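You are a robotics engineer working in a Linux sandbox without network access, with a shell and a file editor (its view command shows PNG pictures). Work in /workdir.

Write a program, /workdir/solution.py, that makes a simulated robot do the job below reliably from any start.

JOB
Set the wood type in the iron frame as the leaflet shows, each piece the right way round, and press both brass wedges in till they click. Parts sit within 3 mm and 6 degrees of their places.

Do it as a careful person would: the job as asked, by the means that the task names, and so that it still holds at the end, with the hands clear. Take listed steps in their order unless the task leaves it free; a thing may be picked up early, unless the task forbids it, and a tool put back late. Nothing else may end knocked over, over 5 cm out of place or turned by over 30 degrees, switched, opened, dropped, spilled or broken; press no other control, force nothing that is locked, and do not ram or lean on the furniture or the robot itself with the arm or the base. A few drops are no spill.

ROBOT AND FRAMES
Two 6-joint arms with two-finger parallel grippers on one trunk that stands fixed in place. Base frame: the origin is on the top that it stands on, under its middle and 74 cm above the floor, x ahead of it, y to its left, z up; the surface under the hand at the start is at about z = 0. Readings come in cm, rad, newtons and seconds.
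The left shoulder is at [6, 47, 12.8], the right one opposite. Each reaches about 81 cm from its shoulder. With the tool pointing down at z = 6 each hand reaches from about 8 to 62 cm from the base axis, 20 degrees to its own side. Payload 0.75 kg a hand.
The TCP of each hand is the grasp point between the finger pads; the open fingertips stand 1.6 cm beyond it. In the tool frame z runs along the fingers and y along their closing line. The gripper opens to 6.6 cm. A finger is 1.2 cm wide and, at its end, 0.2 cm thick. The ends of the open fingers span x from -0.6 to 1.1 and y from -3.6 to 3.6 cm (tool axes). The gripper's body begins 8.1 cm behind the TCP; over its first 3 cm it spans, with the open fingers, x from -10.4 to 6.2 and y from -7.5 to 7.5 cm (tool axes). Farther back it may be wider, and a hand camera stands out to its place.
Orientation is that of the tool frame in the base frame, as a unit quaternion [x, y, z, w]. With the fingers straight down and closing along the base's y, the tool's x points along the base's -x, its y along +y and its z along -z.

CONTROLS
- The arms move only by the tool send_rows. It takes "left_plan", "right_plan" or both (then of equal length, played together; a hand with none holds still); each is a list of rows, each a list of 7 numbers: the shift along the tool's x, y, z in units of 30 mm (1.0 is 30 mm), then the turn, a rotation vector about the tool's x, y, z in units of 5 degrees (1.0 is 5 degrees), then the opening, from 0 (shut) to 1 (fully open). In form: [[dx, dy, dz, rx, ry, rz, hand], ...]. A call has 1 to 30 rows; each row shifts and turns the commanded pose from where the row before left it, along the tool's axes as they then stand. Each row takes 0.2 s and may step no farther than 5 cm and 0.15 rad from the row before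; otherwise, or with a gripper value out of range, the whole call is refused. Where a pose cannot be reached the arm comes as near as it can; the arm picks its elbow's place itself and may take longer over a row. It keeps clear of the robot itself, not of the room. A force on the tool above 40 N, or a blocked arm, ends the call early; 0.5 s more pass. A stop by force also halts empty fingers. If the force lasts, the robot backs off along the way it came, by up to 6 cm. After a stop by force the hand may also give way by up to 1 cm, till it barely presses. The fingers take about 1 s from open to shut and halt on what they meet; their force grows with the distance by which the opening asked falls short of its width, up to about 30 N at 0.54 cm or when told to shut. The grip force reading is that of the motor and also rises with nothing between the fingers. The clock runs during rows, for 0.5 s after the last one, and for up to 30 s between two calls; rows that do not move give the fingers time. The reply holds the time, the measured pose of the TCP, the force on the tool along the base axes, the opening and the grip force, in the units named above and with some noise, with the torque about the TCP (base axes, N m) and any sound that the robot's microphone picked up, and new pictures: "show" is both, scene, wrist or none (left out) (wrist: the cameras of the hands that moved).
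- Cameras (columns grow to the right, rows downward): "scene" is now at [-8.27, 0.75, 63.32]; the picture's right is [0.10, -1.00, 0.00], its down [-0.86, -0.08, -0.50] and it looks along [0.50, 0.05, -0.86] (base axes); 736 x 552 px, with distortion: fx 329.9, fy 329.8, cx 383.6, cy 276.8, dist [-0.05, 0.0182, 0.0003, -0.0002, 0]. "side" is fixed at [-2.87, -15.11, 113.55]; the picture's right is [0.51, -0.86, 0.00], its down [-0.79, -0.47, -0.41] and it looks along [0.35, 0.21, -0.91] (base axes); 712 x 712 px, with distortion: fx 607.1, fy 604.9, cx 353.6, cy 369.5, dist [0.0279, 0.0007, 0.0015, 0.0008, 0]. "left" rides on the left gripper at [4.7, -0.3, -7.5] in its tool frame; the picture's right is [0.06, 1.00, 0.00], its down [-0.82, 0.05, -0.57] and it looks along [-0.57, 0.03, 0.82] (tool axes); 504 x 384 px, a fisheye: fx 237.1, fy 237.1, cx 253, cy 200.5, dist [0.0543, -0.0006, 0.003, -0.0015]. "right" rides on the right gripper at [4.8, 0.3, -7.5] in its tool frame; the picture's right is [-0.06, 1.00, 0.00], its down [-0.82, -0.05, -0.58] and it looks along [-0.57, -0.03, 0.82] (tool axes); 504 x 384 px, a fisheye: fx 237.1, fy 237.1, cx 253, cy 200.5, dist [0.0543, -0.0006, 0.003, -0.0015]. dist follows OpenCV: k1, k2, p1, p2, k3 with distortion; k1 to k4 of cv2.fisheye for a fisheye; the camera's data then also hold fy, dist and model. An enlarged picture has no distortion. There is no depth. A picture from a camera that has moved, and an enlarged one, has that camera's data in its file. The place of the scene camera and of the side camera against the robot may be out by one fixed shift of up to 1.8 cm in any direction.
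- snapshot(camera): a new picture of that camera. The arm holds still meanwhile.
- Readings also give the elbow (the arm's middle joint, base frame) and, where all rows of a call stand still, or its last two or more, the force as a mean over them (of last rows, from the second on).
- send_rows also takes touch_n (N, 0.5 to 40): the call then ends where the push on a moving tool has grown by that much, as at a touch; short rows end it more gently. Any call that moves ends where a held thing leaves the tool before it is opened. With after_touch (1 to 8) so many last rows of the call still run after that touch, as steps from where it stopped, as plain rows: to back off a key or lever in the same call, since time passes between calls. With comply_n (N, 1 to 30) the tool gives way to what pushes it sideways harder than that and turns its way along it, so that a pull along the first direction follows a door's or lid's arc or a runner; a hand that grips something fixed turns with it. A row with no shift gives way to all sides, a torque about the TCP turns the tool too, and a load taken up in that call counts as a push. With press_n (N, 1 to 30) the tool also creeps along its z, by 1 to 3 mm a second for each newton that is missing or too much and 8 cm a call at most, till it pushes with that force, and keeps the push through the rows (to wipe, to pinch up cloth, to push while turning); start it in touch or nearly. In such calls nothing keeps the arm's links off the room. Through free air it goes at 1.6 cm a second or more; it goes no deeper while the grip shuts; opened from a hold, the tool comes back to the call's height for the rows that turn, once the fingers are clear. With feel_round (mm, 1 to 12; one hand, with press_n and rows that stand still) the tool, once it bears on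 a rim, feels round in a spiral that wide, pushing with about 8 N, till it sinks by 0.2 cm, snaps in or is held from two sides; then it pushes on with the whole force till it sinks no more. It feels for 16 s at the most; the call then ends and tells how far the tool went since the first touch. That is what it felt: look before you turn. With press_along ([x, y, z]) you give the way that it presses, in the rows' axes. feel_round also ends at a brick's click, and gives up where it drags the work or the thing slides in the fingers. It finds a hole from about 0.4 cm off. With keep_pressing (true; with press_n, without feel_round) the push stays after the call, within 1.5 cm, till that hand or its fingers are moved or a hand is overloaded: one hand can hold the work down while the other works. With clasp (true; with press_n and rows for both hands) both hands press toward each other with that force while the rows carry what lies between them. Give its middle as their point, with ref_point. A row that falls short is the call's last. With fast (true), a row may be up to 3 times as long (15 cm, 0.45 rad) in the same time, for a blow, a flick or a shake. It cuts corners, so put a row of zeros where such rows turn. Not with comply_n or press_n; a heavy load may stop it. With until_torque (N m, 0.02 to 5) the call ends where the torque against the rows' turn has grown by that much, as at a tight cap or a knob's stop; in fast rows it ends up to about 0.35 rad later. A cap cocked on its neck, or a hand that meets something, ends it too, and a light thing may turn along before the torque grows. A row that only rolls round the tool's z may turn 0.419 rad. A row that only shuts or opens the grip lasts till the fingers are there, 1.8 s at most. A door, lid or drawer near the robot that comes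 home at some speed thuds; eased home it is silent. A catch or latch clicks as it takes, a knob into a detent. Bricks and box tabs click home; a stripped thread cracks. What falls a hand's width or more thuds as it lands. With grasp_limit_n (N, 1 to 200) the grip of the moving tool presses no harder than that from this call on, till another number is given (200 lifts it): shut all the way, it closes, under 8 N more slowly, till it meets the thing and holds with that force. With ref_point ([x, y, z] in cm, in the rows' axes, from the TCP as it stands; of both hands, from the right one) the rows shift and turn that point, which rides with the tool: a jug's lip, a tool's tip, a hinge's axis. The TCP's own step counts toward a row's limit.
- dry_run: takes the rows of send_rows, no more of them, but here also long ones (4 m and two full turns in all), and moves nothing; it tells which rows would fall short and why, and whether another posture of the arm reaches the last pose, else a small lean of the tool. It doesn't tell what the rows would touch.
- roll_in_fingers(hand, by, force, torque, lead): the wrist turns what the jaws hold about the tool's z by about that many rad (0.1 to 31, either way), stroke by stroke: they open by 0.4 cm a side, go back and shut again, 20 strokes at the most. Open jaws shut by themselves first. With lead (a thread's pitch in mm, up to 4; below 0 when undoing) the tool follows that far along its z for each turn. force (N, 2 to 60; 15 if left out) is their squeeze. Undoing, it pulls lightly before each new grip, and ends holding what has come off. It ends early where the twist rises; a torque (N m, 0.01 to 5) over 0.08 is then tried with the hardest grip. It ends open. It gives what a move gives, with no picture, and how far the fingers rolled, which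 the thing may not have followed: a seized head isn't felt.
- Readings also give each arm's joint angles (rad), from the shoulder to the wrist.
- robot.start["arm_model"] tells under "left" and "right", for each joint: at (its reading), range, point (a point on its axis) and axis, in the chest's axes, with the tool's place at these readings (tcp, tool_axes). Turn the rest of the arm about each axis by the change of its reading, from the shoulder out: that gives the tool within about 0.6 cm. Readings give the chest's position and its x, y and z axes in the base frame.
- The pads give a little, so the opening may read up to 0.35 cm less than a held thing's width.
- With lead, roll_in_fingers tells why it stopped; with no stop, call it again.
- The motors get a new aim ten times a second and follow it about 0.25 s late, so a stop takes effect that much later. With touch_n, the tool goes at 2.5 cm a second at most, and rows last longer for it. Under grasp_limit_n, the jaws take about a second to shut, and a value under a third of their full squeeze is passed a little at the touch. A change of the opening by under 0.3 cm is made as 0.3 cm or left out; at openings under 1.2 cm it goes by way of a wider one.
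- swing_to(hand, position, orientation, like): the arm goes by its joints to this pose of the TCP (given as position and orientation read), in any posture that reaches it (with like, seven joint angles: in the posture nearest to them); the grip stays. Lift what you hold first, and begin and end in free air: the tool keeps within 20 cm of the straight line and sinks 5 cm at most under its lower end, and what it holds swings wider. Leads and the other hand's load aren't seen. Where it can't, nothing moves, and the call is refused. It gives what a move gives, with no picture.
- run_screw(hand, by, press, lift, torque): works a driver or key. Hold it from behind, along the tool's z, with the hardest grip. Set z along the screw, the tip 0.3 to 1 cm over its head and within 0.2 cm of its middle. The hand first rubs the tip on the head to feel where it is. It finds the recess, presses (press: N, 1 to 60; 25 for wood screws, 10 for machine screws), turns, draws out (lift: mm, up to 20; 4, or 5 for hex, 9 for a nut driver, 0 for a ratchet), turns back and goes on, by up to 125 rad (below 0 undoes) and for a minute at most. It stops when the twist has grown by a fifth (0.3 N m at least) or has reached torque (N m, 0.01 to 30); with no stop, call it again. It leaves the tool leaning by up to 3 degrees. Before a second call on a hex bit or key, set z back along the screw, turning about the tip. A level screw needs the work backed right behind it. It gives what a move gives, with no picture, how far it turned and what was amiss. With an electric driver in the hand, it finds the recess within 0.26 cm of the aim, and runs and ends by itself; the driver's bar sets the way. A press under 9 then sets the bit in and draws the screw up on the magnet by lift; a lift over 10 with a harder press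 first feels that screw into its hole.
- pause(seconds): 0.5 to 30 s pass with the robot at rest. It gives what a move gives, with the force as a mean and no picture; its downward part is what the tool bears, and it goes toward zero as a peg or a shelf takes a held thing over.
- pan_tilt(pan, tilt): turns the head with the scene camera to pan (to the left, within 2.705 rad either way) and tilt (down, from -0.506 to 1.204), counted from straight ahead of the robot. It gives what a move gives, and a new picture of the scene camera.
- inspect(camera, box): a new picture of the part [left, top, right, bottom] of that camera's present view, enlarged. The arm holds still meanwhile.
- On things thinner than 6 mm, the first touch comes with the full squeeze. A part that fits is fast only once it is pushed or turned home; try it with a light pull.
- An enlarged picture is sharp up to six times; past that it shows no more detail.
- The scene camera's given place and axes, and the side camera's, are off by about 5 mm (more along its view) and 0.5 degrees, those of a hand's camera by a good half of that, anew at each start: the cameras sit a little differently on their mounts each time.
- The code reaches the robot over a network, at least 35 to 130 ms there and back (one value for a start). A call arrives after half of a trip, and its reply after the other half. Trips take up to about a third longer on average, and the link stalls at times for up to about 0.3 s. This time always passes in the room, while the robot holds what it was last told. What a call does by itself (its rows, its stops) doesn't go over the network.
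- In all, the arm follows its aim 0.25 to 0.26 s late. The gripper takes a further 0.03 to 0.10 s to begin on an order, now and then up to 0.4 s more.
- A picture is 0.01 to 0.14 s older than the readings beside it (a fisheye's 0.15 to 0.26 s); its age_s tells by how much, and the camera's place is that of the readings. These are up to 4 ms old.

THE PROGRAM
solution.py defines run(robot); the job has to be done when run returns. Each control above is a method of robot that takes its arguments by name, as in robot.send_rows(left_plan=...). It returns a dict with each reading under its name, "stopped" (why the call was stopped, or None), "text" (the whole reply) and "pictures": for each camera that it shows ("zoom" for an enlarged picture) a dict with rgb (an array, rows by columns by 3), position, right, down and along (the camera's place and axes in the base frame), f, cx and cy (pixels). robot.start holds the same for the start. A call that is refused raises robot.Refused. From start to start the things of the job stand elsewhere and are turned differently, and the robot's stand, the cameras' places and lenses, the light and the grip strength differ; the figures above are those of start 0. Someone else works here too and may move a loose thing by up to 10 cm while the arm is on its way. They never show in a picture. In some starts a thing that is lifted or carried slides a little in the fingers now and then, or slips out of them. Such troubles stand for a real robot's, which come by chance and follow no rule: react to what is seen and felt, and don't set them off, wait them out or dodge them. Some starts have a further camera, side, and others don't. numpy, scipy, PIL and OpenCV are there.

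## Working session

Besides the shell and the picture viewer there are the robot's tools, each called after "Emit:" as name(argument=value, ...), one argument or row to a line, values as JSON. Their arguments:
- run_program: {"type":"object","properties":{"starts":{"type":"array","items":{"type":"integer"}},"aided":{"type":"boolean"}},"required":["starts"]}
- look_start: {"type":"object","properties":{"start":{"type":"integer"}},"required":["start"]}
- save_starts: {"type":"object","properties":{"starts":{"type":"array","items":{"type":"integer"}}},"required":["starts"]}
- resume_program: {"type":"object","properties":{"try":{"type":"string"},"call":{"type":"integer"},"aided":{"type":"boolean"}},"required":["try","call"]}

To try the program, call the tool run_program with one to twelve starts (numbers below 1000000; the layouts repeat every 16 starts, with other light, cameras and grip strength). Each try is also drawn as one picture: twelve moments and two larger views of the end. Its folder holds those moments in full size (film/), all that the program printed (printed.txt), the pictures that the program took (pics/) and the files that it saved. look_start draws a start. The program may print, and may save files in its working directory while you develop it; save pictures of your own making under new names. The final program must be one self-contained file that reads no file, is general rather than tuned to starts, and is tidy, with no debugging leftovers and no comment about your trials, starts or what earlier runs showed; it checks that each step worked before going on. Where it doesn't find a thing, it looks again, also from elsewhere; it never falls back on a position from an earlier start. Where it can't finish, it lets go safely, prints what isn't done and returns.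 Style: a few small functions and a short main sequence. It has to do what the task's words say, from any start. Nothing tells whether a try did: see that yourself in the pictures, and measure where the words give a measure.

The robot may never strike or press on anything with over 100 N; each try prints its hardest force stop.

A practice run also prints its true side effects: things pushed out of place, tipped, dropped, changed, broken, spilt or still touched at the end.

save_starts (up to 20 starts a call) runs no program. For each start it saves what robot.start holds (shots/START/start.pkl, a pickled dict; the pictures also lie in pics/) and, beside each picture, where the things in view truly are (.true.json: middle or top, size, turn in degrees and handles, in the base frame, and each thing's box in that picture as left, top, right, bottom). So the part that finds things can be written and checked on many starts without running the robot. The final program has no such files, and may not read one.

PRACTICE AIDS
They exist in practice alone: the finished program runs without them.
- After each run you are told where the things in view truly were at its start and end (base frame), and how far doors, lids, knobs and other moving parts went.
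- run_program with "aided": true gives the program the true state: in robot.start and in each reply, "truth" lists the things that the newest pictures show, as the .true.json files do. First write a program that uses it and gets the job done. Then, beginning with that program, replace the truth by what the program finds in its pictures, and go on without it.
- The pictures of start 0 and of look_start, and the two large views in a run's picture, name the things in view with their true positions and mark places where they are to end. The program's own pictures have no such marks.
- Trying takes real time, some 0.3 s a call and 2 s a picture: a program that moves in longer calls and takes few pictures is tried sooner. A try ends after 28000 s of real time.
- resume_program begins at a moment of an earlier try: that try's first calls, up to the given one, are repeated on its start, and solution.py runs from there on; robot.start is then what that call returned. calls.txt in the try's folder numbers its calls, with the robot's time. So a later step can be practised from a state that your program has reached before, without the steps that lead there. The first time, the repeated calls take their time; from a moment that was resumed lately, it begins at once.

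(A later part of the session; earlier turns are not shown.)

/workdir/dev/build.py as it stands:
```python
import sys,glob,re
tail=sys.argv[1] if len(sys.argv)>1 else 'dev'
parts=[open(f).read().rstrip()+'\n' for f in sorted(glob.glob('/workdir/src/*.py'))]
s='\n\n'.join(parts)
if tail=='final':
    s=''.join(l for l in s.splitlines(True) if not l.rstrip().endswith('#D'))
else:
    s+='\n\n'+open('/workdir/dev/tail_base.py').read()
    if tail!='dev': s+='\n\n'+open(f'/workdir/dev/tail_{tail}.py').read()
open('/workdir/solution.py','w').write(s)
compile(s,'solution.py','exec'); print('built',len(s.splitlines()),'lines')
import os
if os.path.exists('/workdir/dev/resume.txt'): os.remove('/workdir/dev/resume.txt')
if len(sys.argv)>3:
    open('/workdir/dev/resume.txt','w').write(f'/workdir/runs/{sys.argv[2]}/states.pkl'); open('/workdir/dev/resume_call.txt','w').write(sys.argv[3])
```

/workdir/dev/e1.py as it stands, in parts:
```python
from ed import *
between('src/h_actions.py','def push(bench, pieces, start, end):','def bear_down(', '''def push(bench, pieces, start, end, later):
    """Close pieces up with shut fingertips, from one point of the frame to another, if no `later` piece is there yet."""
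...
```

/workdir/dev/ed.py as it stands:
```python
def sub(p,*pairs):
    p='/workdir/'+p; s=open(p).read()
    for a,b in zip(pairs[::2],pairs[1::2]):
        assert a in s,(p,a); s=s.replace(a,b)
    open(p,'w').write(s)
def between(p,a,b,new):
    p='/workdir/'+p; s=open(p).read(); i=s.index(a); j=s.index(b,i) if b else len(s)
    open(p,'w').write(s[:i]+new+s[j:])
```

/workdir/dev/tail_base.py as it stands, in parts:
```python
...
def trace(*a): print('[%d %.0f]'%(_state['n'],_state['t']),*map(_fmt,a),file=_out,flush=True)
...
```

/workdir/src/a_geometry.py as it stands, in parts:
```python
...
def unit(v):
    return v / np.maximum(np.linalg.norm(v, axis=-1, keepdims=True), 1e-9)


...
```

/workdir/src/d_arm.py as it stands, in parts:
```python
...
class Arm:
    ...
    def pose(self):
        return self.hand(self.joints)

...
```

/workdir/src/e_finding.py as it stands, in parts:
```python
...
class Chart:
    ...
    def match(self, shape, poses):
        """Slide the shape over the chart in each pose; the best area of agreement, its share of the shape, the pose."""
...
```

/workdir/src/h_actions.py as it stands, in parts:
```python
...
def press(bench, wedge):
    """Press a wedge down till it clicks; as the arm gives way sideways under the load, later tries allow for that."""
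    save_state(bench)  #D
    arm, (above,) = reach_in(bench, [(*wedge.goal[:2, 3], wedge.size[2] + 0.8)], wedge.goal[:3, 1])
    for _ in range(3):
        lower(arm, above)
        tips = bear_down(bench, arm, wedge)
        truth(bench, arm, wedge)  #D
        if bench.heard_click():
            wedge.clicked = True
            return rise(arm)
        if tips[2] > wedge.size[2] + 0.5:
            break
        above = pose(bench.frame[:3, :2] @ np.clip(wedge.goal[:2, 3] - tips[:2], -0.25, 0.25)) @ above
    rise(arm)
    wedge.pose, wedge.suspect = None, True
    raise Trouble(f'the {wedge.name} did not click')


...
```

View /workdir/runs/036_start213/film.png

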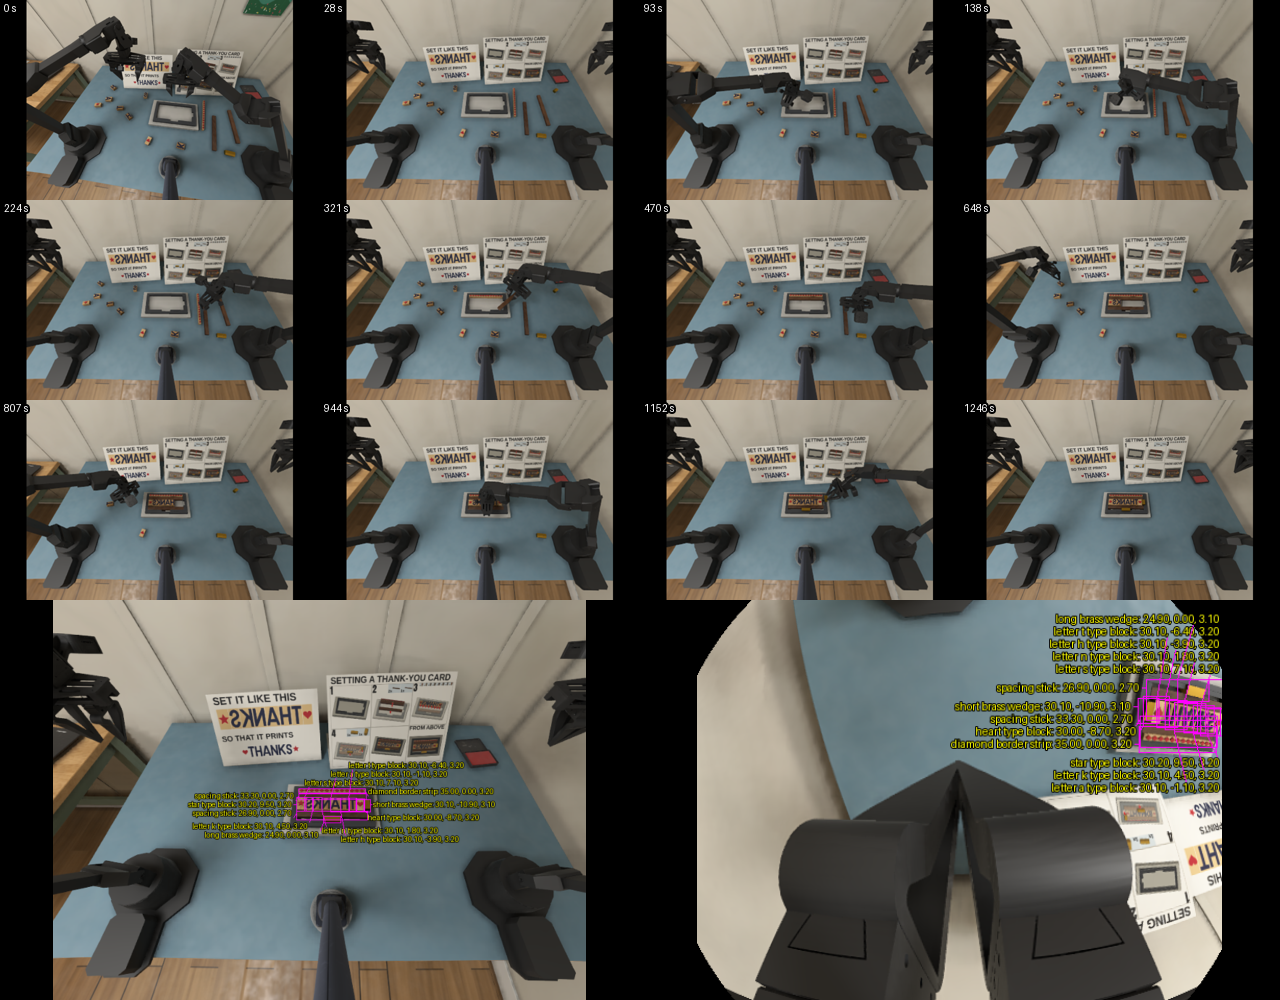

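```bash
cd /workdir && for s in 213 212 220; do echo == $s; grep -e " press " -e "in frame.*wedge" -e "TRUE.*wedge" runs/036_start$s/trace.txt | sed -e 's/ \+/ /g' | awk '/in frame/{p=1} p' | grep -v "tilt [0-9][0-9]" | cut -c1-140; done
```

```text
== 213
[530 1065] in frame long wedge [ 0.08 0.06 0. -0. -0. 178.39]
[530 1065] TRUE long brass wedge [24.9, 0.0, 3.2] 90.00 tilt 0 true-believed [-0.24 0.94 0.1 ]
[537 1081] press 6 [-0.03 -5.26 2.42] [-1.4 -1.4 7.6] 
[538 1084] press 14 [-0.04 -5.23 2.39] [-0.6 -1. 15.3] 
[539 1087] press 21 [-0.02 -5.27 2.29] [-3.7 -7.2 22.1] snap
[540 1089] TRUE long brass wedge [24.9, 0.0, 3.1] 90.00 tilt 0 true-believed [-0.24 0.94 -0. ]
[575 1174] TRUE short brass wedge [30.1, -10.7, 3.6] -90.00 tilt 1 true-believed [-0.27 1.1 -0.28]
[576 1175] TRUE short brass wedge [30.1, -10.8, 3.3] -91.00 tilt 1 true-believed [-0.3 1.14 -0.22]
[579 1179] in frame short wedge [ 0.04 0.1 0. -0. -0. 177.72]
[579 1179] TRUE short brass wedge [30.1, -10.8, 3.2] -91.00 tilt 0 true-believed [-0.14 1.05 0.1 ]
[584 1194] press 6 [10.63 -0.09 2.32] [-0.1 -0.6 8.8] 
[585 1197] press 14 [10.56 -0.04 2.28] [-0.5 -0.6 16.7] 
[586 1200] press 21 [10.52 -0.04 2.27] [-3.5 -3.7 24. ] 
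[587 1203] press 28 [10.44 -0.05 2.28] [-3.3 -5.5 31.2] 
[588 1204] TRUE short brass wedge [30.1, -10.9, 3.2] -90.00 tilt 0 true-believed [-0.04 1.05 0.1 ]
[591 1209] press 6 [10.66 -0.21 2.33] [-2.3 0.1 8.2] 
[592 1212] press 14 [10.57 -0.18 2.27] [-1. -1.6 15.8] 
[593 1215] press 21 [10.5 -0.17 2.25] [-3.5 -2.9 23.9] 
[594 1218] press 28 [10.42 -0.19 2.27] [-6.9 -8.8 31.4] 
[595 1220] TRUE short brass wedge [30.1, -10.9, 3.2] -90.00 tilt 0 true-believed [-0.04 1.05 0.1 ]
[602 1228] press 6 [10.82 -0.11 2.35] [-0.4 -1.9 9.4] 
[603 1231] press 14 [10.8 -0.09 2.23] [-3.8 -5.8 16.8] snap
[604 1233] TRUE short brass wedge [30.1, -10.9, 3.1] -90.00 tilt 0 true-believed [-0.04 1.05 -0. ]
== 212
[509 1106] in frame long wedge [ 0.08 0.1 0. 0. -0. 178.06]
[509 1106] TRUE long brass wedge [25.0, 0.0, 3.2] 89.00 tilt 0 true-believed [-1.59 1.03 0.1 ]
[514 1120] press 6 [ 0.08 -5.29 2.43] [ 1.3 -2.5 6.5] 
[515 1123] press 14 [ 0.09 -5.28 2.41] [-1.5 1.7 17.2] 
[516 1126] press 21 [ 0.04 -5.31 2.3 ] [-3.7 6.2 22.7] snap
[517 1128] TRUE long brass wedge [25.0, 0.0, 3.1] 89.00 tilt 0 true-believed [-1.59 1.03 -0. ]
[556 1224] TRUE short brass wedge [30.1, -10.8, 3.6] -90.00 tilt 1 true-believed [-1.51 1.06 -0.2 ]
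[557 1225] TRUE short brass wedge [30.1, -10.8, 3.3] -90.00 tilt 2 true-believed [-1.55 1.09 -0.21]
[560 1229] in frame short wedge [ -0.16 0.04 0. -0. -0. 178.14]
[560 1229] TRUE short brass wedge [30.1, -10.9, 3.2] -90.00 tilt 0 true-believed [-1.43 1.22 0.1 ]
[568 1247] press 6 [10.53 -0.04 2.26] [ 0. -1.1 7.5] 
[569 1250] press 14 [10.46 -0.03 2.18] [-1.9 -2.7 16. ] 
[570 1253] press 21 [10.36 -0.03 2.19] [-3.4 -3.7 22.8] 
[571 1256] press 28 [10.27 -0.02 2.19] [-5.3 -6.6 32.1] 
[572 1258] TRUE short brass wedge [30.1, -10.9, 3.2] -90.00 tilt 0 true-believed [-1.43 1.22 0.1 ]
[575 1262] press 6 [10.84 -0.15 2.25] [-1.3 -2. 9.7] 
[576 1265] press 14 [10.93 -0.17 2.16] [-4.3 -5. 17.2] snap
[577 1267] TRUE short brass wedge [30.1, -10.9, 3.1] -90.00 tilt 0 true-believed [-1.43 1.22 -0. ]
== 220
[474 986] in frame long wedge [ -0.11 0.06 0. -0. 0. 179.05]
[474 986] TRUE long brass wedge [25.0, 0.0, 3.2] 90.00 tilt 0 true-believed [ 0.13 -1.32 0.1 ]
[479 1000] press 6 [-0.07 -5.25 2.32] [0.7 1.8 7.7] 
[480 1004] press 14 [-0.08 -5.23 2.29] [-1.1 -3.2 14.8] 
[481 1006] press 21 [-0.03 -5.27 2.19] [-3.1 -7.2 24.5] snap
[482 1008] TRUE long brass wedge [24.9, 0.0, 3.1] 90.00 tilt 0 true-believed [ 0.13 -1.42 -0. ]
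[538 1156] TRUE short brass wedge [30.2, -10.8, 4.1] -90.00 tilt 0 true-believed [ 0.1 -1.36 -0.1 ]
[539 1157] TRUE short brass wedge [30.1, -10.9, 3.7] -90.00 tilt 0 true-believed [ 0.12 -1.4 -0.08]
[542 1161] in frame short wedge [ 0.12 0.07 0. 0. -0. -179.06]
[542 1161] TRUE short brass wedge [30.1, -10.9, 3.2] -90.00 tilt 0 true-believed [ 0.14 -1.48 0.1 ]
[548 1177] press 6 [10.62 -0.27 2.25] [-0.6 -0.8 9.3] 
[549 1180] press 14 [10.51 -0.18 2.21] [-0.6 -1.7 14.8] 
[550 1183] press 21 [10.43 -0.2 2.19] [-2.5 -4.4 23.4] 
[551 1186] press 28 [10.32 -0.18 2.18] [-3.8 -5.4 30.3] 
[552 1187] TRUE short brass wedge [30.1, -10.9, 3.1] -90.00 tilt 0 true-believed [ 0.14 -1.48 -0. ]
[555 1192] press 6 [10.76 -0.08 2.19] [-1.2 -0.8 9.7] snap
[556 1193] TRUE short brass wedge [30.1, -10.9, 3.1] -90.00 tilt 0 true-believed [ 0.14 -1.48 -0. ]
```

```bash
cd /workdir/dev && cat > t_press.py <<'E'
import glob,re,sys,numpy as np
out=[]
for run in sorted(sum((glob.glob('/workdir/runs/'+a+'*') for a in sys.argv[1:]),[])):
    tries=[]
    for l in open(run+'/trace.txt'):
        m=re.match(r'\[(\d+) \d+\] press (\d+) \[(.*?)\] \[(.*?)\] ?(snap)?',l)
        if m:
            p=np.array(m[3].split(),float)
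            if m[2]=='6': tries.append([p,p,0,0])
            tries[-1][1]=p; tries[-1][2]=int(m[2]); tries[-1][3]=bool(m[5])
    for kind in 'LS':
        for i,t in enumerate([t for t in tries if (t[0][0]>5)==(kind=='S')]):
            off=(lambda p:(p[0]-10.87,p[1]+.2)) if kind=='S' else (lambda p:(-(p[1]+5.35),p[0]))
            out.append((kind,i,*off(t[0]),*off(t[1]),t[2],t[3],run[-12:]))
for kind in 'LS':
    o=sorted([x for x in out if x[0]==kind],key=lambda x:x[2])
    print(kind,len(o))
    for x in o: print('  try %d out %.2f along %.2f -> %.2f %.2f  F%d %s %s'%x[1:]) if (not x[7] or x[1] or abs(x[2])>0.17) else None
    print('  first-try mean out',np.mean([x[2] for x in o if x[1]==0]).round(2),np.std([x[2] for x in o if x[1]==0]).round(2),'fail',sum(not x[7] for x in o))
E
python t_press.py 024 031 035 036
```

```text
L 58
  try 1 out -0.27 along -0.50 -> -1.44 -0.70  F28 False 031_start113
  try 0 out -0.27 along 0.52 -> -0.24 0.51  F21 False 031_start135
  try 0 out -0.26 along 0.44 -> -0.40 0.75  F21 True 035_start204
  try 0 out -0.23 along -0.42 -> -0.35 -0.63  F21 True 036_start223
  try 0 out -0.22 along 0.48 -> -0.22 0.45  F21 False /024_start42
  try 9 out -0.19 along -0.17 -> -0.27 -0.19  F28 False 031_start113
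  try 7 out -0.17 along -0.18 -> -0.20 -0.21  F28 False 031_start113
  try 0 out -0.13 along -0.35 -> -0.23 -0.57  F21 False /024_start44
  try 0 out -0.11 along -0.14 -> -0.13 -0.11  F21 False /024_start41
  try 0 out -0.11 along -0.31 -> -0.12 -0.28  F21 False 031_start116
  try 0 out -0.10 along -0.16 -> -0.09 -0.15  F21 False /024_start67
  try 0 out -0.10 along -0.48 -> -0.11 -0.45  F21 False 031_start115
  try 0 out -0.07 along 0.11 -> -0.06 0.09  F21 False 031_start119
  try 0 out -0.06 along 0.02 -> -0.04 0.02  F21 False /024_start51
  try 0 out -0.06 along -0.02 -> -0.07 -0.00  F21 False 031_start114
  try 0 out -0.04 along -0.23 -> -0.10 -0.36  F21 False /024_start38
  try 0 out -0.04 along 0.02 -> -0.01 0.05  F21 False 031_start123
  try 0 out -0.03 along -0.24 -> -0.03 -0.21  F21 False /024_start46
  try 0 out -0.02 along 0.02 -> -0.02 0.00  F21 False /024_start43
  try 0 out -0.02 along -0.11 -> -0.09 -0.25  F21 False /024_start45
  try 4 out -0.01 along -0.10 -> -0.08 -0.08  F28 False 031_start113
  try 0 out -0.01 along 0.02 -> -0.02 0.04  F21 False 031_start117
  try 0 out -0.00 along 0.02 -> 0.04 0.04  F21 False /024_start40
  try 3 out 0.01 along 0.06 -> -0.04 0.06  F28 False 031_start113
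  try 0 out 0.02 along -0.14 -> 0.02 -0.09  F21 False /024_start37
  try 0 out 0.02 along 0.02 -> 0.02 0.02  F21 False /024_start39
  try 0 out 0.02 along -0.01 -> 0.01 0.05  F21 False 031_start118
  try 8 out 0.03 along -0.00 -> 0.02 -0.02  F28 False 031_start113
  try 11 out 0.03 along -0.01 -> -0.04 0.00  F28 False 031_start113
  try 0 out 0.03 along 0.10 -> 0.06 0.09  F21 False 031_start122
  try 0 out 0.04 along 0.08 -> -0.03 0.24  F21 False 031_start151
  try 0 out 0.05 along -0.10 -> -0.00 -0.16  F28 False 031_start113
  try 5 out 0.15 along 0.01 -> 0.09 0.02  F28 False 031_start113
  try 6 out 0.16 along 0.05 -> 0.14 0.04  F28 False 031_start113
  try 10 out 0.16 along 0.04 -> 0.08 0.03  F28 False 031_start113
  try 2 out 0.26 along 0.36 -> 0.20 0.31  F28 False 031_start113
  first-try mean out -0.05 0.08 fail 34
S 75
  try 0 out -0.81 along 0.41 -> -1.41 0.60  F28 False /024_start43
  try 0 out -0.61 along 0.26 -> -1.38 0.53  F28 False 035_start202
  try 0 out -0.59 along -0.07 -> -1.38 0.26  F28 False /024_start45
  try 0 out -0.54 along 0.23 -> -1.34 0.88  F28 False 035_start208
  try 1 out -0.50 along 0.21 -> -1.37 0.56  F28 False 035_start208
  try 1 out -0.49 along 0.32 -> -1.37 0.68  F28 False /024_start42
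  try 0 out -0.47 along 0.27 -> -1.40 0.72  F28 False 031_start119
  try 1 out -0.44 along -0.05 -> -1.38 0.31  F28 False 035_start204
  try 9 out -0.41 along 0.26 -> -0.88 0.52  F28 False 031_start151
  try 0 out -0.41 along 0.21 -> -0.60 0.24  F28 False 035_start209
  try 0 out -0.34 along 0.16 -> -0.60 0.18  F28 False 036_start212
  try 0 out -0.32 along 0.37 -> -1.34 0.77  F28 False /024_start42
  try 0 out -0.32 along 0.08 -> -0.55 0.13  F28 False /024_start44
  try 0 out -0.30 along -0.01 -> -0.54 0.03  F28 False 035_start200
  try 0 out -0.29 along -0.01 -> -1.33 0.48  F28 False 035_start204
  try 0 out -0.25 along -0.07 -> -0.55 0.02  F28 False 036_start220
  try 0 out -0.24 along 0.11 -> -0.43 0.15  F28 False 036_start213
  try 1 out -0.21 along -0.01 -> -0.45 0.01  F28 False 036_start213
  try 0 out -0.19 along 0.13 -> -0.16 0.14  F14 False /024_start39
  try 0 out -0.19 along 0.00 -> -0.46 0.06  F28 False /024_start51
  try 1 out -0.19 along 0.24 -> -0.43 0.24  F28 False 035_start200
  try 0 out -0.19 along 0.19 -> -0.70 0.46  F28 False 035_start206
  try 0 out -0.19 along -0.09 -> -0.14 -0.08  F14 True 036_start215
  try 0 out -0.18 along 0.02 -> -1.28 0.38  F28 False 031_start151
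  try 0 out -0.18 along -0.04 -> -0.14 -0.09  F14 True 035_start211
  try 0 out -0.16 along -0.05 -> -0.11 -0.05  F14 False 031_start118
  try 8 out -0.16 along -0.05 -> -0.57 0.24  F28 False 031_start151
  try 0 out -0.15 along 0.11 -> -0.12 0.11  F14 False /024_start41
  try 0 out -0.15 along 0.06 -> -0.13 0.06  F14 False 031_start123
  try 3 out -0.15 along 0.03 -> -0.48 0.27  F28 False 031_start151
  try 5 out -0.13 along 0.04 -> -0.48 0.29  F28 False 031_start151
  try 6 out -0.13 along -0.03 -> -0.52 0.21  F28 False 031_start151
  try 0 out -0.11 along -0.02 -> -0.01 -0.05  F14 False /024_start38
  try 0 out -0.11 along 0.07 -> -0.16 0.05  F14 False 031_start116
  try 1 out -0.11 along 0.12 -> -0.11 0.12  F6 True 036_start220
  try 0 out -0.10 along 0.02 -> -0.08 0.03  F14 False /024_start37
  try 0 out -0.09 along 0.08 -> -0.06 0.04  F14 False 031_start122
  try 1 out -0.07 along -0.06 -> -0.57 0.26  F28 False 031_start151
  try 7 out -0.07 along -0.02 -> -0.45 0.24  F28 False 031_start151
  try 0 out -0.05 along 0.01 -> -0.06 -0.01  F14 False 031_start114
  try 2 out -0.05 along 0.09 -> -0.07 0.11  F14 True 036_start213
  try 0 out -0.03 along 0.07 -> 0.02 0.09  F14 False /024_start67
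  try 1 out -0.03 along 0.05 -> 0.06 0.03  F14 True 036_start212
  try 4 out -0.02 along -0.14 -> -0.47 0.16  F28 False 031_start151
  try 0 out -0.01 along 0.11 -> -0.01 0.08  F14 False /024_start46
  try 0 out -0.01 along 0.00 -> -0.01 -0.01  F14 False 031_start115
  try 10 out 0.00 along -0.19 -> -0.37 0.04  F28 False 031_start151
  try 0 out 0.01 along -0.01 -> 0.01 -0.03  F14 False 031_start135
  try 1 out 0.04 along -0.12 -> 0.03 -0.11  F14 False /024_start45
  try 1 out 0.05 along -0.13 -> 0.12 -0.12  F14 True 035_start209
  try 0 out 0.10 along 0.01 -> 0.07 -0.03  F14 False /024_start40
  try 1 out 0.13 along -0.12 -> 0.13 -0.12  F6 False /024_start44
  try 1 out 0.14 along -0.02 -> 0.14 -0.02  F6 False /024_start51
  try 1 out 0.15 along -0.13 -> 0.15 -0.13  F6 False /024_start43
  try 2 out 0.15 along -0.09 -> 0.15 -0.09  F6 True 035_start200
  try 1 out 0.17 along -0.03 -> 0.13 -0.07  F14 False 031_start119
  try 11 out 0.20 along -0.09 -> -0.18 0.16  F28 False 031_start151
  try 2 out 0.24 along -0.30 -> 0.21 -0.32  F14 False /024_start42
  try 2 out 0.25 along -0.30 -> -0.07 -0.05  F28 False 031_start151
  try 1 out 0.27 along -0.31 -> 0.28 -0.32  F14 True 035_start202
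  try 2 out 0.28 along -0.48 -> 0.21 -0.45  F14 True 035_start204
  try 2 out 0.52 along -0.52 -> 0.51 -0.53  F14 True 035_start208
  first-try mean out -0.19 0.18 fail 52
```

```bash
cd /workdir/dev && python - <<'E'
from ed import *
sub('src/h_actions.py','''    """Press a wedge down till it clicks; as the arm gives way sideways under the load, later tries allow for that."""
''','''    """Press a wedge down till it clicks; the arm gives way outward under the load, and the aim allows for that."""
''','''wedge.goal[:3, 1])
    for _ in range(3):
''','''wedge.goal[:3, 1])
    above = pose(0.25 * unit((arm.shoulder - above[:3, 3]) * (1, 1, 0))) @ above
    for _ in range(3):
''')
E
cd /workdir && python dev/build.py
```

```text
built 2063 lines
```

Emit:
run_program(
  starts=[224,225,226,227,228,229,230,231,232,233,234,235],
  aided=true,
)

```text
start 224: the program ran to its end; ended at 1186 s after 530 calls; force stops 0; side effects: none; picture: runs/037_start224/film.png
truly, at the start (base frame, cm): star type block middle [16.2, 28.2, 1.2], turned -61.0 degrees; letter s type block middle [43.1, 44.9, 1.2], turned 151.0 degrees; letter k type block middle [15.9, 22.1, 1.2], turned 122.0 degrees; letter n type block middle [31.8, 52.8, 1.2], turned -43.0 degrees; letter a type block middle [26.3, 47.2, 1.2], turned 87.0 degrees; letter h type block middle [30.9, 26.8, 1.2], turned 162.0 degrees; letter t type block middle [42.9, 32.6, 1.2], turned 56.0 degrees; heart type block middle [18.0, 14.1, 1.2], turned -5.0 degrees; diamond border strip middle [25.1, -12.3, 1.2], turned -8.0 degrees; spacing stick middle [35.3, -32.7, 0.7], turned -157.0 degrees; spacing stick middle [35.7, -22.5, 0.7], turned -2.0 degrees; long brass wedge middle [31.8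, -44.2, 0.9], turned -135.0 degrees; short brass wedge middle [44.9, -46.5, 0.9], turned -168.0 degrees; leaflet middle [63.8, -16.6, 13.3], turned -88.0 degrees; type layout card middle [64.9, 26.3, 10.7], turned -98.0 degrees
truly, at the end (base frame, cm): star type block middle [35.2, 14.5, 3.2], turned -90.0 degrees; letter s type block middle [35.1, 12.1, 3.2], turned 90.0 degrees; letter k type block middle [35.1, 9.5, 3.2], turned -90.0 degrees; letter n type block middle [35.1, 6.8, 3.2], turned -90.0 degrees; letter a type block middle [35.1, 3.9, 3.2], turned -90.0 degrees; letter h type block middle [35.1, 1.1, 3.2], turned -90.0 degrees; letter t type block middle [35.0, -1.4, 3.2], turned -90.0 degrees; heart type block middle [35.0, -3.7, 3.2], turned -90.0 degrees; diamond border strip middle [40.0, 5.0, 3.2], turned -90.0 degrees; spacing stick middle [38.3, 5.0, 2.7], turned 90.0 degrees; spacing stick middle [31.9, 4.9, 2.7], turned -90.0 degrees; long brass wedge middle [30.0, 5.0, 3.1], turned 90.0 degrees; short brass wedge middle [35.1, -5.9, 3.1], turned -90.0 degrees
The type is set, and both wedges have clicked.

start 225: the program ran to its end; ended at 1395 s after 619 calls; force stops 0; side effects: none; picture: runs/037_start225/film.png
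truly, at the start (base frame, cm): star type block middle [9.0, 0.5, 1.2], turned 55.0 degrees; letter s type block middle [26.4, 29.6, 1.2], turned -109.0 degrees; letter k type block middle [29.0, 13.5, 1.2], turned -26.0 degrees; letter n type block middle [20.8, 20.5, 1.2], turned -155.0 degrees; letter a type block middle [42.4, 18.4, 1.2], turned 113.0 degrees; letter h type block middle [39.5, 12.1, 1.2], turned -68.0 degrees; letter t type block middle [34.4, 24.2, 1.2], turned -18.0 degrees; heart type block middle [31.0, 35.6, 1.2], turned -136.0 degrees; diamond border strip middle [9.9, -24.7, 1.2], turned 160.0 degrees; spacing stick middle [34.9, -39.8, 0.7], turned 2.0 degrees; spacing stick middle [34.1, -47.1, 0.7], turned 162.0 degrees; long brass wedge middle [26.7, -63.0, 0.9], turned -98.0 degrees; short brass wedge middle [28.9, -56.1, 0.9], turned -171.0 degrees; leaflet middle [58.8, -30.1, 13.3], turned -95.0 degrees; type layout card middle [56.8, 18.1, 10.7], turned -93.0 degrees
truly, at the end (base frame, cm): star type block middle [30.0, -0.5, 3.2], turned -90.0 degrees; letter s type block middle [30.0, -2.9, 3.2], turned -90.0 degrees; letter k type block middle [30.0, -5.5, 3.2], turned -90.0 degrees; letter n type block middle [30.1, -8.2, 3.2], turned -90.0 degrees; letter a type block middle [30.1, -11.1, 3.2], turned -90.0 degrees; letter h type block middle [30.1, -13.9, 3.2], turned -90.0 degrees; letter t type block middle [30.1, -16.4, 3.2], turned -90.0 degrees; heart type block middle [30.1, -18.7, 3.2], turned -90.0 degrees; diamond border strip middle [34.9, -10.0, 3.2], turned 90.0 degrees; spacing stick middle [26.9, -10.0, 2.7], turned 90.0 degrees; spacing stick middle [33.3, -10.0, 2.7], turned -90.0 degrees; long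 brass wedge middle [24.9, -10.0, 3.1], turned 90.0 degrees; short brass wedge middle [30.1, -20.9, 3.1], turned -89.0 degrees; leaflet middle [58.8, -30.1, 13.3], turned -95.0 degrees
Looking again, because the right arm was stopped: stopped in row 11 (right hand): the held thing left the tool; the commanded pose is now the measured one.
Looking again, because the star block is not where it was.
The type is set, and both wedges have clicked.

start 226: the program ran to its end; ended at 1163 s after 540 calls; force stops 0; side effects: none; picture: runs/037_start226/film.png
truly, at the start (base frame, cm): star type block middle [39.9, 39.8, 1.2], turned 36.0 degrees; letter s type block middle [49.3, 7.9, 1.2], turned 156.0 degrees; letter k type block middle [23.7, 17.9, 1.2], turned 110.0 degrees; letter n type block middle [38.0, 33.4, 1.2], turned 74.0 degrees; letter a type block middle [38.0, 14.7, 1.2], turned 63.0 degrees; letter h type block middle [30.6, 30.0, 1.2], turned 25.0 degrees; letter t type block middle [18.9, 6.6, 1.2], turned 52.0 degrees; heart type block middle [16.2, 29.6, 1.2], turned -144.0 degrees; diamond border strip middle [41.1, -27.1, 1.2], turned -179.0 degrees; spacing stick middle [19.5, -11.5, 0.7], turned -103.0 degrees; spacing stick middle [24.8, -37.3, 0.7], turned 7.0 degrees; long brass wedge middle [40.1, -50.4, 0.9], turned 49.0 degrees; short brass wedge middle [46.2, -51.2, 0.9], turned 40.0 degrees; leaflet middle [64.6, -29.4, 13.3], turned -94.0 degrees; type layout card middle [65.0, 20.2, 10.7], turned -100.0 degrees
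truly, at the end (base frame, cm): star type block middle [35.2, 4.5, 3.2], turned -90.0 degrees; letter s type block middle [35.1, 2.1, 3.2], turned 90.0 degrees; letter k type block middle [35.1, -0.5, 3.2], turned -90.0 degrees; letter n type block middle [35.1, -3.2, 3.2], turned 90.0 degrees; letter a type block middle [35.1, -6.1, 3.2], turned -90.0 degrees; letter h type block middle [35.1, -8.9, 3.2], turned 90.0 degrees; letter t type block middle [35.1, -11.4, 3.2], turned -90.0 degrees; heart type block middle [35.1, -13.7, 3.2], turned -90.0 degrees; diamond border strip middle [39.9, -5.0, 3.2], turned 90.0 degrees; spacing stick middle [32.0, -5.0, 2.7], turned -90.0 degrees; spacing stick middle [38.3, -5.0, 2.7], turned -90.0 degrees; long brass wedge middle [29.9, -5.0, 3.1], turned 90.0 degrees; short brass wedge middle [35.1, -15.9, 3.1], turned -90.0 degrees
Looking again, because the far stick is not where it was.
The type is set, and both wedges have clicked.

start 227: the program ran to its end; ended at 1199 s after 578 calls; force stops 0; side effects: none; picture: runs/037_start227/film.png
truly, at the start (base frame, cm): star type block middle [18.3, 33.9, 1.2], turned -60.0 degrees; letter s type block middle [37.1, 22.2, 1.2], turned 88.0 degrees; letter k type block middle [38.6, 33.8, 1.2], turned -112.0 degrees; letter n type block middle [25.9, 31.5, 1.2], turned 153.0 degrees; letter a type block middle [38.3, 14.6, 1.2], turned -6.0 degrees; letter h type block middle [32.2, 27.7, 1.2], turned -152.0 degrees; letter t type block middle [39.3, -4.3, 1.2], turned -25.0 degrees; heart type block middle [27.4, 20.2, 1.2], turned 8.0 degrees; diamond border strip middle [10.7, 1.0, 1.2], turned -91.0 degrees; spacing stick middle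 [5.8, -23.5, 0.7], turned -159.0 degrees; spacing stick middle [29.0, -52.0, 0.7], turned 21.0 degrees; long brass wedge middle [29.6, -40.8, 0.9], turned 40.0 degrees; short brass wedge middle [29.4, -27.7, 0.9], turned 124.0 degrees; type layout card middle [55.3, 19.9, 10.7], turned -100.0 degrees; leaflet middle [54.3, -24.2, 13.3], turned -93.0 degrees
truly, at the end (base frame, cm): star type block middle [25.1, 9.5, 3.2], turned -90.0 degrees; letter s type block middle [25.1, 7.1, 3.2], turned 90.0 degrees; letter k type block middle [25.1, 4.5, 3.2], turned -90.0 degrees; letter n type block middle [25.1, 1.8, 3.2], turned 90.0 degrees; letter a type block middle [25.1, -1.1, 3.2], turned -90.0 degrees; letter h type block middle [25.1, -3.9, 3.2], turned -90.0 degrees; letter t type block middle [25.1, -6.4, 3.2], turned -90.0 degrees; heart type block middle [25.0, -8.7, 3.2], turned -90.0 degrees; diamond border strip middle [30.0, 0.0, 3.2], turned -90.0 degrees; spacing stick middle [21.9, 0.0, 2.7], turned 90.0 degrees; spacing stick middle [28.3, 0.0, 2.7], turned 90.0 degrees; long brass wedge middle [19.9, 0.0, 3.1], turned -90.0 degrees; short brass wedge middle [25.1, -10.9, 3.1], turned -90.0 degrees; ink pad middle [51.5, -56.0, 0.8], turned -82.0 degrees; leaflet middle [54.3, -24.2, 13.3], turned -93.0 degrees; type layout card middle [55.3, 19.9, 10.7], turned -100.0 degrees
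Looking again, because the right arm was stopped: stopped in row 10 (right hand): the held thing left the tool; the commanded pose is now the measured one.
The type is set, and both wedges have clicked.

start 228: the program ran to its end; ended at 1172 s after 564 calls; force stops 0; side effects: none; picture: runs/037_start228/film.png
truly, at the start (base frame, cm): star type block middle [20.7, 37.8, 1.2], turned 144.0 degrees; letter s type block middle [45.2, 23.6, 1.2], turned -132.0 degrees; letter k type block middle [26.6, 23.6, 1.2], turned -10.0 degrees; letter n type block middle [10.7, 21.5, 1.2], turned 168.0 degrees; letter a type block middle [39.3, 43.0, 1.2], turned -23.0 degrees; letter h type block middle [36.1, 23.8, 1.2], turned -9.0 degrees; letter t type block middle [12.3, 12.9, 1.2], turned -129.0 degrees; heart type block middle [30.4, 33.1, 1.2], turned -19.0 degrees; diamond border strip middle [24.2, -21.2, 1.2], turned 4.0 degrees; spacing stick middle [30.8, -25.9, 0.7], turned 2.0 degrees; spacing stick middle [14.7, -1.7, 0.7], turned 96.0 degrees; long brass wedge middle [27.8, -42.2, 0.9], turned -55.0 degrees; short brass wedge middle [37.6, -33.5, 0.9], turned 64.0 degrees; type layout card middle [60.4, 24.5, 10.7], turned -81.0 degrees; leaflet middle [57.4, -19.4, 13.3], turned -89.0 degrees
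truly, at the end (base frame, cm): star type block middle [30.1, 9.5, 3.2], turned -90.0 degrees; letter s type block middle [30.1, 7.1, 3.2], turned -90.0 degrees; letter k type block middle [30.1, 4.5, 3.2], turned -90.0 degrees; letter n type block middle [30.1, 1.8, 3.2], turned -90.0 degrees; letter a type block middle [30.1, -1.1, 3.2], turned -90.0 degrees; letter h type block middle [30.1, -3.9, 3.2], turned -90.0 degrees; letter t type block middle [30.1, -6.4, 3.2], turned -90.0 degrees; heart type block middle [30.1, -8.7, 3.2], turned -90.0 degrees; diamond border strip middle [35.0, 0.0, 3.2], turned 90.0 degrees; spacing stick middle [33.3, 0.0, 2.7], turned -90.0 degrees; spacing stick middle [26.9, 0.0, 2.7], turned 90.0 degrees; long brass wedge middle [24.9, 0.0, 3.1], turned 90.0 degrees; short brass wedge middle [30.1, -10.9, 3.1], turned -90.0 degrees
Looking again, because the star block is not where it was.
The type is set, and both wedges have clicked.

start 229: the program ran to its end; ended at 1095 s after 504 calls; force stops 0; side effects: none; picture: runs/037_start229/film.png
truly, at the start (base frame, cm): star type block middle [30.4, 51.4, 1.2], turned 11.0 degrees; letter s type block middle [42.5, 21.4, 1.2], turned 95.0 degrees; letter k type block middle [11.1, -4.9, 1.2], turned 170.0 degrees; letter n type block middle [46.9, 47.4, 1.2], turned 147.0 degrees; letter a type block middle [35.9, 46.1, 1.2], turned -174.0 degrees; letter h type block middle [24.7, 28.0, 1.2], turned 139.0 degrees; letter t type block middle [29.9, 35.7, 1.2], turned 12.0 degrees; heart type block middle [11.5, 12.6, 1.2], turned 73.0 degrees; diamond border strip middle [32.2, -18.4, 1.2], turned 174.0 degrees; spacing stick middle [21.5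, -24.0, 0.7], turned 174.0 degrees; spacing stick middle [26.9, -36.1, 0.7], turned 2.0 degrees; long brass wedge middle [10.2, -30.6, 0.9], turned 83.0 degrees; short brass wedge middle [42.0, -49.1, 0.9], turned 38.0 degrees; leaflet middle [58.7, -19.4, 13.3], turned -85.0 degrees; type layout card middle [58.1, 22.6, 10.7], turned -84.0 degrees
truly, at the end (base frame, cm): star type block middle [30.0, 9.5, 3.2], turned -90.0 degrees; letter s type block middle [30.1, 7.1, 3.2], turned 90.0 degrees; letter k type block middle [30.1, 4.5, 3.2], turned -90.0 degrees; letter n type block middle [30.1, 1.8, 3.2], turned 90.0 degrees; letter a type block middle [30.1, -1.1, 3.2], turned -90.0 degrees; letter h type block middle [30.1, -3.9, 3.2], turned 90.0 degrees; letter t type block middle [30.1, -6.4, 3.2], turned -90.0 degrees; heart type block middle [30.1, -8.7, 3.2], turned -90.0 degrees; diamond border strip middle [35.0, 0.0, 3.2], turned 90.0 degrees; spacing stick middle [26.9, -0.1, 2.7], turned -90.0 degrees; spacing stick middle [33.3, 0.0, 2.7], turned -90.0 degrees; long brass wedge middle [24.9, 0.0, 3.1], turned 90.0 degrees; short brass wedge middle [30.1, -10.9, 3.1], turned -91.0 degrees; ink pad middle [56.5, -56.0, 0.8], turned -82.0 degrees
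Looking again, because the short wedge is not where it was.
The type is set, and both wedges have clicked.

start 230: the program ran to its end; ended at 1148 s after 535 calls; force stops 0; side effects: none; picture: runs/037_start230/film.png
truly, at the start (base frame, cm): star type block middle [22.8, 20.4, 1.2], turned 3.0 degrees; letter s type block middle [38.4, 39.7, 1.2], turned -99.0 degrees; letter k type block middle [31.9, 49.5, 1.2], turned -15.0 degrees; letter n type block middle [27.1, 35.9, 1.2], turned 74.0 degrees; letter a type block middle [47.8, 21.7, 1.2], turned 113.0 degrees; letter h type block middle [10.5, 3.6, 1.2], turned -81.0 degrees; letter t type block middle [29.4, 24.4, 1.2], turned -47.0 degrees; heart type block middle [43.2, 8.6, 1.2], turned 148.0 degrees; diamond border strip middle [27.4, -21.7, 1.2], turned 5.0 degrees; spacing stick middle [32.3, -27.0, 0.7], turned -5.0 degrees; spacing stick middle [34.0, -51.0, 0.7], turned -11.0 degrees; long brass wedge middle [23.1, -34.0, 0.9], turned 112.0 degrees; short brass wedge middle [34.6, -40.4, 0.9], turned -153.0 degrees; leaflet middle [58.6, -25.7, 13.3], turned -83.0 degrees; type layout card middle [62.2, 19.2, 10.7], turned -86.0 degrees
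truly, at the end (base frame, cm): star type block middle [30.1, 9.5, 3.2], turned -90.0 degrees; letter s type block middle [30.1, 7.1, 3.2], turned -90.0 degrees; letter k type block middle [30.1, 4.5, 3.2], turned -90.0 degrees; letter n type block middle [30.1, 1.8, 3.2], turned 90.0 degrees; letter a type block middle [30.1, -1.1, 3.2], turned -90.0 degrees; letter h type block middle [30.1, -3.9, 3.2], turned -90.0 degrees; letter t type block middle [30.1, -6.4, 3.2], turned -90.0 degrees; heart type block middle [30.1, -8.7, 3.2], turned -90.0 degrees; diamond border strip middle [34.9, 0.0, 3.2], turned 90.0 degrees; spacing stick middle [26.9, 0.0, 2.7], turned 90.0 degrees; spacing stick middle [33.3, 0.0, 2.7], turned -90.0 degrees; long brass wedge middle [24.9, 0.0, 3.1], turned 90.0 degrees; short brass wedge middle [30.1, -10.9, 3.1], turned -91.0 degrees; leaflet middle [58.6, -25.7, 13.3], turned -83.0 degrees
The type is set, and both wedges have clicked.

start 231: the program ran to its end; ended at 1401 s after 628 calls; force stops 0; side effects: none; picture: runs/037_start231/film.png
truly, at the start (base frame, cm): star type block middle [45.9, 22.9, 1.2], turned -166.0 degrees; letter s type block middle [29.6, 51.0, 1.2], turned -19.0 degrees; letter k type block middle [18.9, 33.2, 1.2], turned -153.0 degrees; letter n type block middle [22.1, 24.7, 1.2], turned 104.0 degrees; letter a type block middle [46.4, 50.4, 1.2], turned -133.0 degrees; letter h type block middle [32.6, 32.5, 1.2], turned -113.0 degrees; letter t type block middle [37.8, 38.6, 1.2], turned 27.0 degrees; heart type block middle [39.7, 57.7, 1.2], turned 154.0 degrees; diamond border strip middle [41.9, -21.3, 1.2], turned 119.0 degrees; spacing stick middle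 [14.1, -28.9, 0.7], turned -85.0 degrees; spacing stick middle [36.6, -43.2, 0.7], turned -151.0 degrees; long brass wedge middle [19.7, -12.0, 0.9], turned 48.0 degrees; short brass wedge middle [20.9, -20.6, 0.9], turned -176.0 degrees; type layout card middle [60.0, 23.8, 10.7], turned -82.0 degrees; leaflet middle [61.7, -19.2, 13.3], turned -88.0 degrees
truly, at the end (base frame, cm): star type block middle [35.2, 14.5, 3.2], turned -90.0 degrees; letter s type block middle [35.2, 12.1, 3.2], turned -90.0 degrees; letter k type block middle [35.2, 9.5, 3.2], turned -90.0 degrees; letter n type block middle [35.2, 6.8, 3.2], turned 90.0 degrees; letter a type block middle [35.2, 3.9, 3.2], turned -90.0 degrees; letter h type block middle [35.2, 1.1, 3.2], turned -90.0 degrees; letter t type block middle [35.2, -1.4, 3.2], turned -90.0 degrees; heart type block middle [35.2, -3.7, 3.2], turned -90.0 degrees; diamond border strip middle [40.0, 5.0, 3.2], turned 90.0 degrees; spacing stick middle [32.4, 4.9, 3.1], turned 90.0 degrees; spacing stick middle [38.3, 5.0, 2.7], turned -90.0 degrees; long brass wedge middle [30.6, 4.9, 2.9], turned 90.0 degrees; short brass wedge middle [20.9, -20.6, 0.9], turned -176.0 degrees
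Looking again, because the long wedge did not click.
Looking again, because no hand can get at the near stick.
Looking again, because no hand can get at the near stick.
Looking again, because no hand can get at the near stick.
Looking again, because no hand can get at the near stick.
Not done: the near stick is not in its place.
Not done: the long wedge is not in its place.
Not done: the short wedge is not in its place.

start 232: the program ran to its end; ended at 1226 s after 581 calls; force stops 0; side effects: none; picture: runs/037_start232/film.png
truly, at the start (base frame, cm): star type block middle [14.6, -9.7, 1.2], turned -105.0 degrees; letter s type block middle [22.2, 30.8, 1.2], turned -51.0 degrees; letter k type block middle [23.2, 24.3, 1.2], turned -2.0 degrees; letter n type block middle [36.6, 44.0, 1.2], turned 98.0 degrees; letter a type block middle [28.8, 21.1, 1.2], turned -176.0 degrees; letter h type block middle [11.0, 32.9, 1.2], turned 69.0 degrees; letter t type block middle [51.5, 28.4, 1.2], turned 115.0 degrees; heart type block middle [43.5, 13.6, 1.2], turned 31.0 degrees; diamond border strip middle [18.8, -25.1, 1.2], turned -62.0 degrees; spacing stick middle [37.4, -28.1, 0.7], turned -162.0 degrees; spacing stick middle [35.1, -51.3, 0.7], turned -118.0 degrees; long brass wedge middle [22.4, -39.9, 0.9], turned 44.0 degrees; short brass wedge middle [44.6, -42.7, 0.9], turned -78.0 degrees; type layout card middle [64.6, 20.4, 10.7], turned -88.0 degrees; leaflet middle [65.1, -24.9, 13.3], turned -93.0 degrees
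truly, at the end (base frame, cm): star type block middle [35.2, 4.5, 3.2], turned -90.0 degrees; letter s type block middle [35.1, 2.1, 3.2], turned 90.0 degrees; letter k type block middle [35.1, -0.5, 3.2], turned -90.0 degrees; letter n type block middle [35.1, -3.2, 3.2], turned 90.0 degrees; letter a type block middle [35.1, -6.1, 3.2], turned -90.0 degrees; letter h type block middle [35.1, -8.9, 3.2], turned -90.0 degrees; letter t type block middle [35.1, -11.4, 3.2], turned -90.0 degrees; heart type block middle [35.1, -13.7, 3.2], turned -90.0 degrees; diamond border strip middle [39.9, -5.0, 3.2], turned -90.0 degrees; spacing stick middle [38.3, -5.0, 2.7], turned -90.0 degrees; spacing stick middle [32.0, -5.0, 2.7], turned -90.0 degrees; long brass wedge middle [29.9, -5.0, 3.1], turned 91.0 degrees; short brass wedge middle [35.1, -15.9, 3.1], turned -90.0 degrees
The type is set, and both wedges have clicked.

start 233: the program ran to its end; ended at 1341 s after 608 calls; force stops 0; side effects: none; picture: runs/037_start233/film.png
truly, at the start (base frame, cm): star type block middle [46.3, 6.0, 1.2], turned 133.0 degrees; letter s type block middle [23.8, 6.8, 1.2], turned -91.0 degrees; letter k type block middle [47.2, 15.9, 1.2], turned -57.0 degrees; letter n type block middle [16.4, 31.7, 1.2], turned -45.0 degrees; letter a type block middle [33.6, 7.5, 1.2], turned -10.0 degrees; letter h type block middle [17.5, 0.9, 1.2], turned -30.0 degrees; letter t type block middle [21.7, 22.7, 1.2], turned -76.0 degrees; heart type block middle [33.8, 29.0, 1.2], turned 129.0 degrees; diamond border strip middle [39.5, -42.8, 1.2], turned -95.0 degrees; spacing stick middle [30.5, -63.3, 0.7], turned -2.0 degrees; spacing stick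 middle [18.4, -33.5, 0.7], turned -29.0 degrees; long brass wedge middle [46.0, -37.6, 0.9], turned 108.0 degrees; short brass wedge middle [44.8, -54.0, 0.9], turned -54.0 degrees; type layout card middle [65.7, 7.7, 10.7], turned -96.0 degrees; leaflet middle [61.2, -35.6, 13.3], turned -95.0 degrees
truly, at the end (base frame, cm): star type block middle [35.1, -5.5, 3.2], turned -90.0 degrees; letter s type block middle [35.1, -7.9, 3.2], turned -90.0 degrees; letter k type block middle [35.1, -10.5, 3.2], turned -90.0 degrees; letter n type block middle [35.1, -13.2, 3.2], turned 90.0 degrees; letter a type block middle [35.1, -16.1, 3.2], turned -90.0 degrees; letter h type block middle [35.1, -18.9, 3.2], turned -90.0 degrees; letter t type block middle [35.1, -21.4, 3.2], turned -90.0 degrees; heart type block middle [35.1, -23.7, 3.2], turned -90.0 degrees; diamond border strip middle [39.9, -15.0, 3.2], turned 90.0 degrees; spacing stick middle [38.3, -15.0, 2.7], turned 90.0 degrees; spacing stick middle [31.9, -15.0, 2.7], turned -90.0 degrees; long brass wedge middle [29.9, -15.0, 3.1], turned -90.0 degrees; short brass wedge middle [35.1, -25.9, 3.1], turned -90.0 degrees; leaflet middle [61.2, -35.6, 13.3], turned -95.0 degrees
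Looking again, because the diamond strip is not where it was.
The type is set, and both wedges have clicked.

start 234: the program ran to its end; ended at 1114 s after 498 calls; force stops 0; side effects: none; picture: runs/037_start234/film.png
truly, at the start (base frame, cm): star type block middle [40.7, 50.3, 1.2], turned -178.0 degrees; letter s type block middle [25.0, 36.6, 1.2], turned -73.0 degrees; letter k type block middle [46.2, 25.1, 1.2], turned -132.0 degrees; letter n type block middle [30.8, 55.0, 1.2], turned -113.0 degrees; letter a type block middle [12.0, 32.2, 1.2], turned 89.0 degrees; letter h type block middle [14.0, 8.0, 1.2], turned 54.0 degrees; letter t type block middle [27.4, 28.4, 1.2], turned -122.0 degrees; heart type block middle [41.6, 36.5, 1.2], turned 33.0 degrees; diamond border strip middle [27.5, -13.1, 1.2], turned -6.0 degrees; spacing stick middle [38.9, -21.7, 0.7], turned 171.0 degrees; spacing stick middle [26.3, -30.3, 0.7], turned 11.0 degrees; long brass wedge middle [28.2, -38.9, 0.9], turned -132.0 degrees; short brass wedge middle [46.4, -38.0, 0.9], turned 108.0 degrees; leaflet middle [64.0, -14.2, 13.3], turned -93.0 degrees; type layout card middle [65.6, 30.0, 10.7], turned -93.0 degrees
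truly, at the end (base frame, cm): star type block middle [35.2, 14.5, 3.2], turned -90.0 degrees; letter s type block middle [35.1, 12.1, 3.2], turned -90.0 degrees; letter k type block middle [35.1, 9.5, 3.2], turned -90.0 degrees; letter n type block middle [35.1, 6.8, 3.2], turned 90.0 degrees; letter a type block middle [35.1, 3.9, 3.2], turned -90.0 degrees; letter h type block middle [35.1, 1.1, 3.2], turned 90.0 degrees; letter t type block middle [35.1, -1.4, 3.2], turned -90.0 degrees; heart type block middle [35.1, -3.7, 3.2], turned -90.0 degrees; diamond border strip middle [40.0, 5.0, 3.2], turned -90.0 degrees; spacing stick middle [38.3, 5.0, 2.7], turned 90.0 degrees; spacing stick middle [31.9, 4.9, 2.7], turned -90.0 degrees; long brass wedge middle [30.0, 5.0, 3.1], turned 89.0 degrees; short brass wedge middle [35.1, -5.9, 3.1], turned -90.0 degrees
The type is set, and both wedges have clicked.

start 235: the program ran to its end; ended at 1198 s after 544 calls; force stops 0; side effects: none; picture: runs/037_start235/film.png
truly, at the start (base frame, cm): star type block middle [47.2, 8.6, 1.2], turned 170.0 degrees; letter s type block middle [27.1, 21.9, 1.2], turned 16.0 degrees; letter k type block middle [14.8, -4.6, 1.2], turned 5.0 degrees; letter n type block middle [14.1, 25.0, 1.2], turned -110.0 degrees; letter a type block middle [24.2, 32.8, 1.2], turned -70.0 degrees; letter h type block middle [45.6, 0.4, 1.2], turned -12.0 degrees; letter t type block middle [40.1, 18.7, 1.2], turned 27.0 degrees; heart type block middle [45.5, 23.9, 1.2], turned 88.0 degrees; diamond border strip middle [40.6, -18.8, 1.2], turned 45.0 degrees; spacing stick middle [9.8, -17.8, 0.7], turned 142.0 degrees; spacing stick middle [34.3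, -51.0, 0.7], turned 2.0 degrees; long brass wedge middle [24.2, -39.5, 0.9], turned -94.0 degrees; short brass wedge middle [40.5, -33.7, 0.9], turned 109.0 degrees; leaflet middle [60.5, -20.8, 13.3], turned -91.0 degrees; type layout card middle [61.4, 20.9, 10.7], turned -85.0 degrees
truly, at the end (base frame, cm): star type block middle [30.2, 9.5, 3.2], turned -90.0 degrees; letter s type block middle [30.2, 7.1, 3.2], turned 90.0 degrees; letter k type block middle [30.1, 4.5, 3.2], turned -90.0 degrees; letter n type block middle [30.1, 1.8, 3.2], turned -90.0 degrees; letter a type block middle [30.1, -1.1, 3.2], turned -90.0 degrees; letter h type block middle [30.1, -3.9, 3.2], turned -90.0 degrees; letter t type block middle [30.1, -6.4, 3.2], turned -90.0 degrees; heart type block middle [30.1, -8.7, 3.2], turned -90.0 degrees; diamond border strip middle [35.0, 0.0, 3.2], turned 90.0 degrees; spacing stick middle [27.0, 0.0, 2.7], turned 90.0 degrees; spacing stick middle [33.3, 0.0, 2.7], turned 90.0 degrees; long brass wedge middle [24.9, 0.0, 3.1], turned 90.0 degrees; short brass wedge middle [30.1, -10.9, 3.1], turned -90.0 degrees
Looking again, because the K block is not where it was.
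The type is set, and both wedges have clicked.
```

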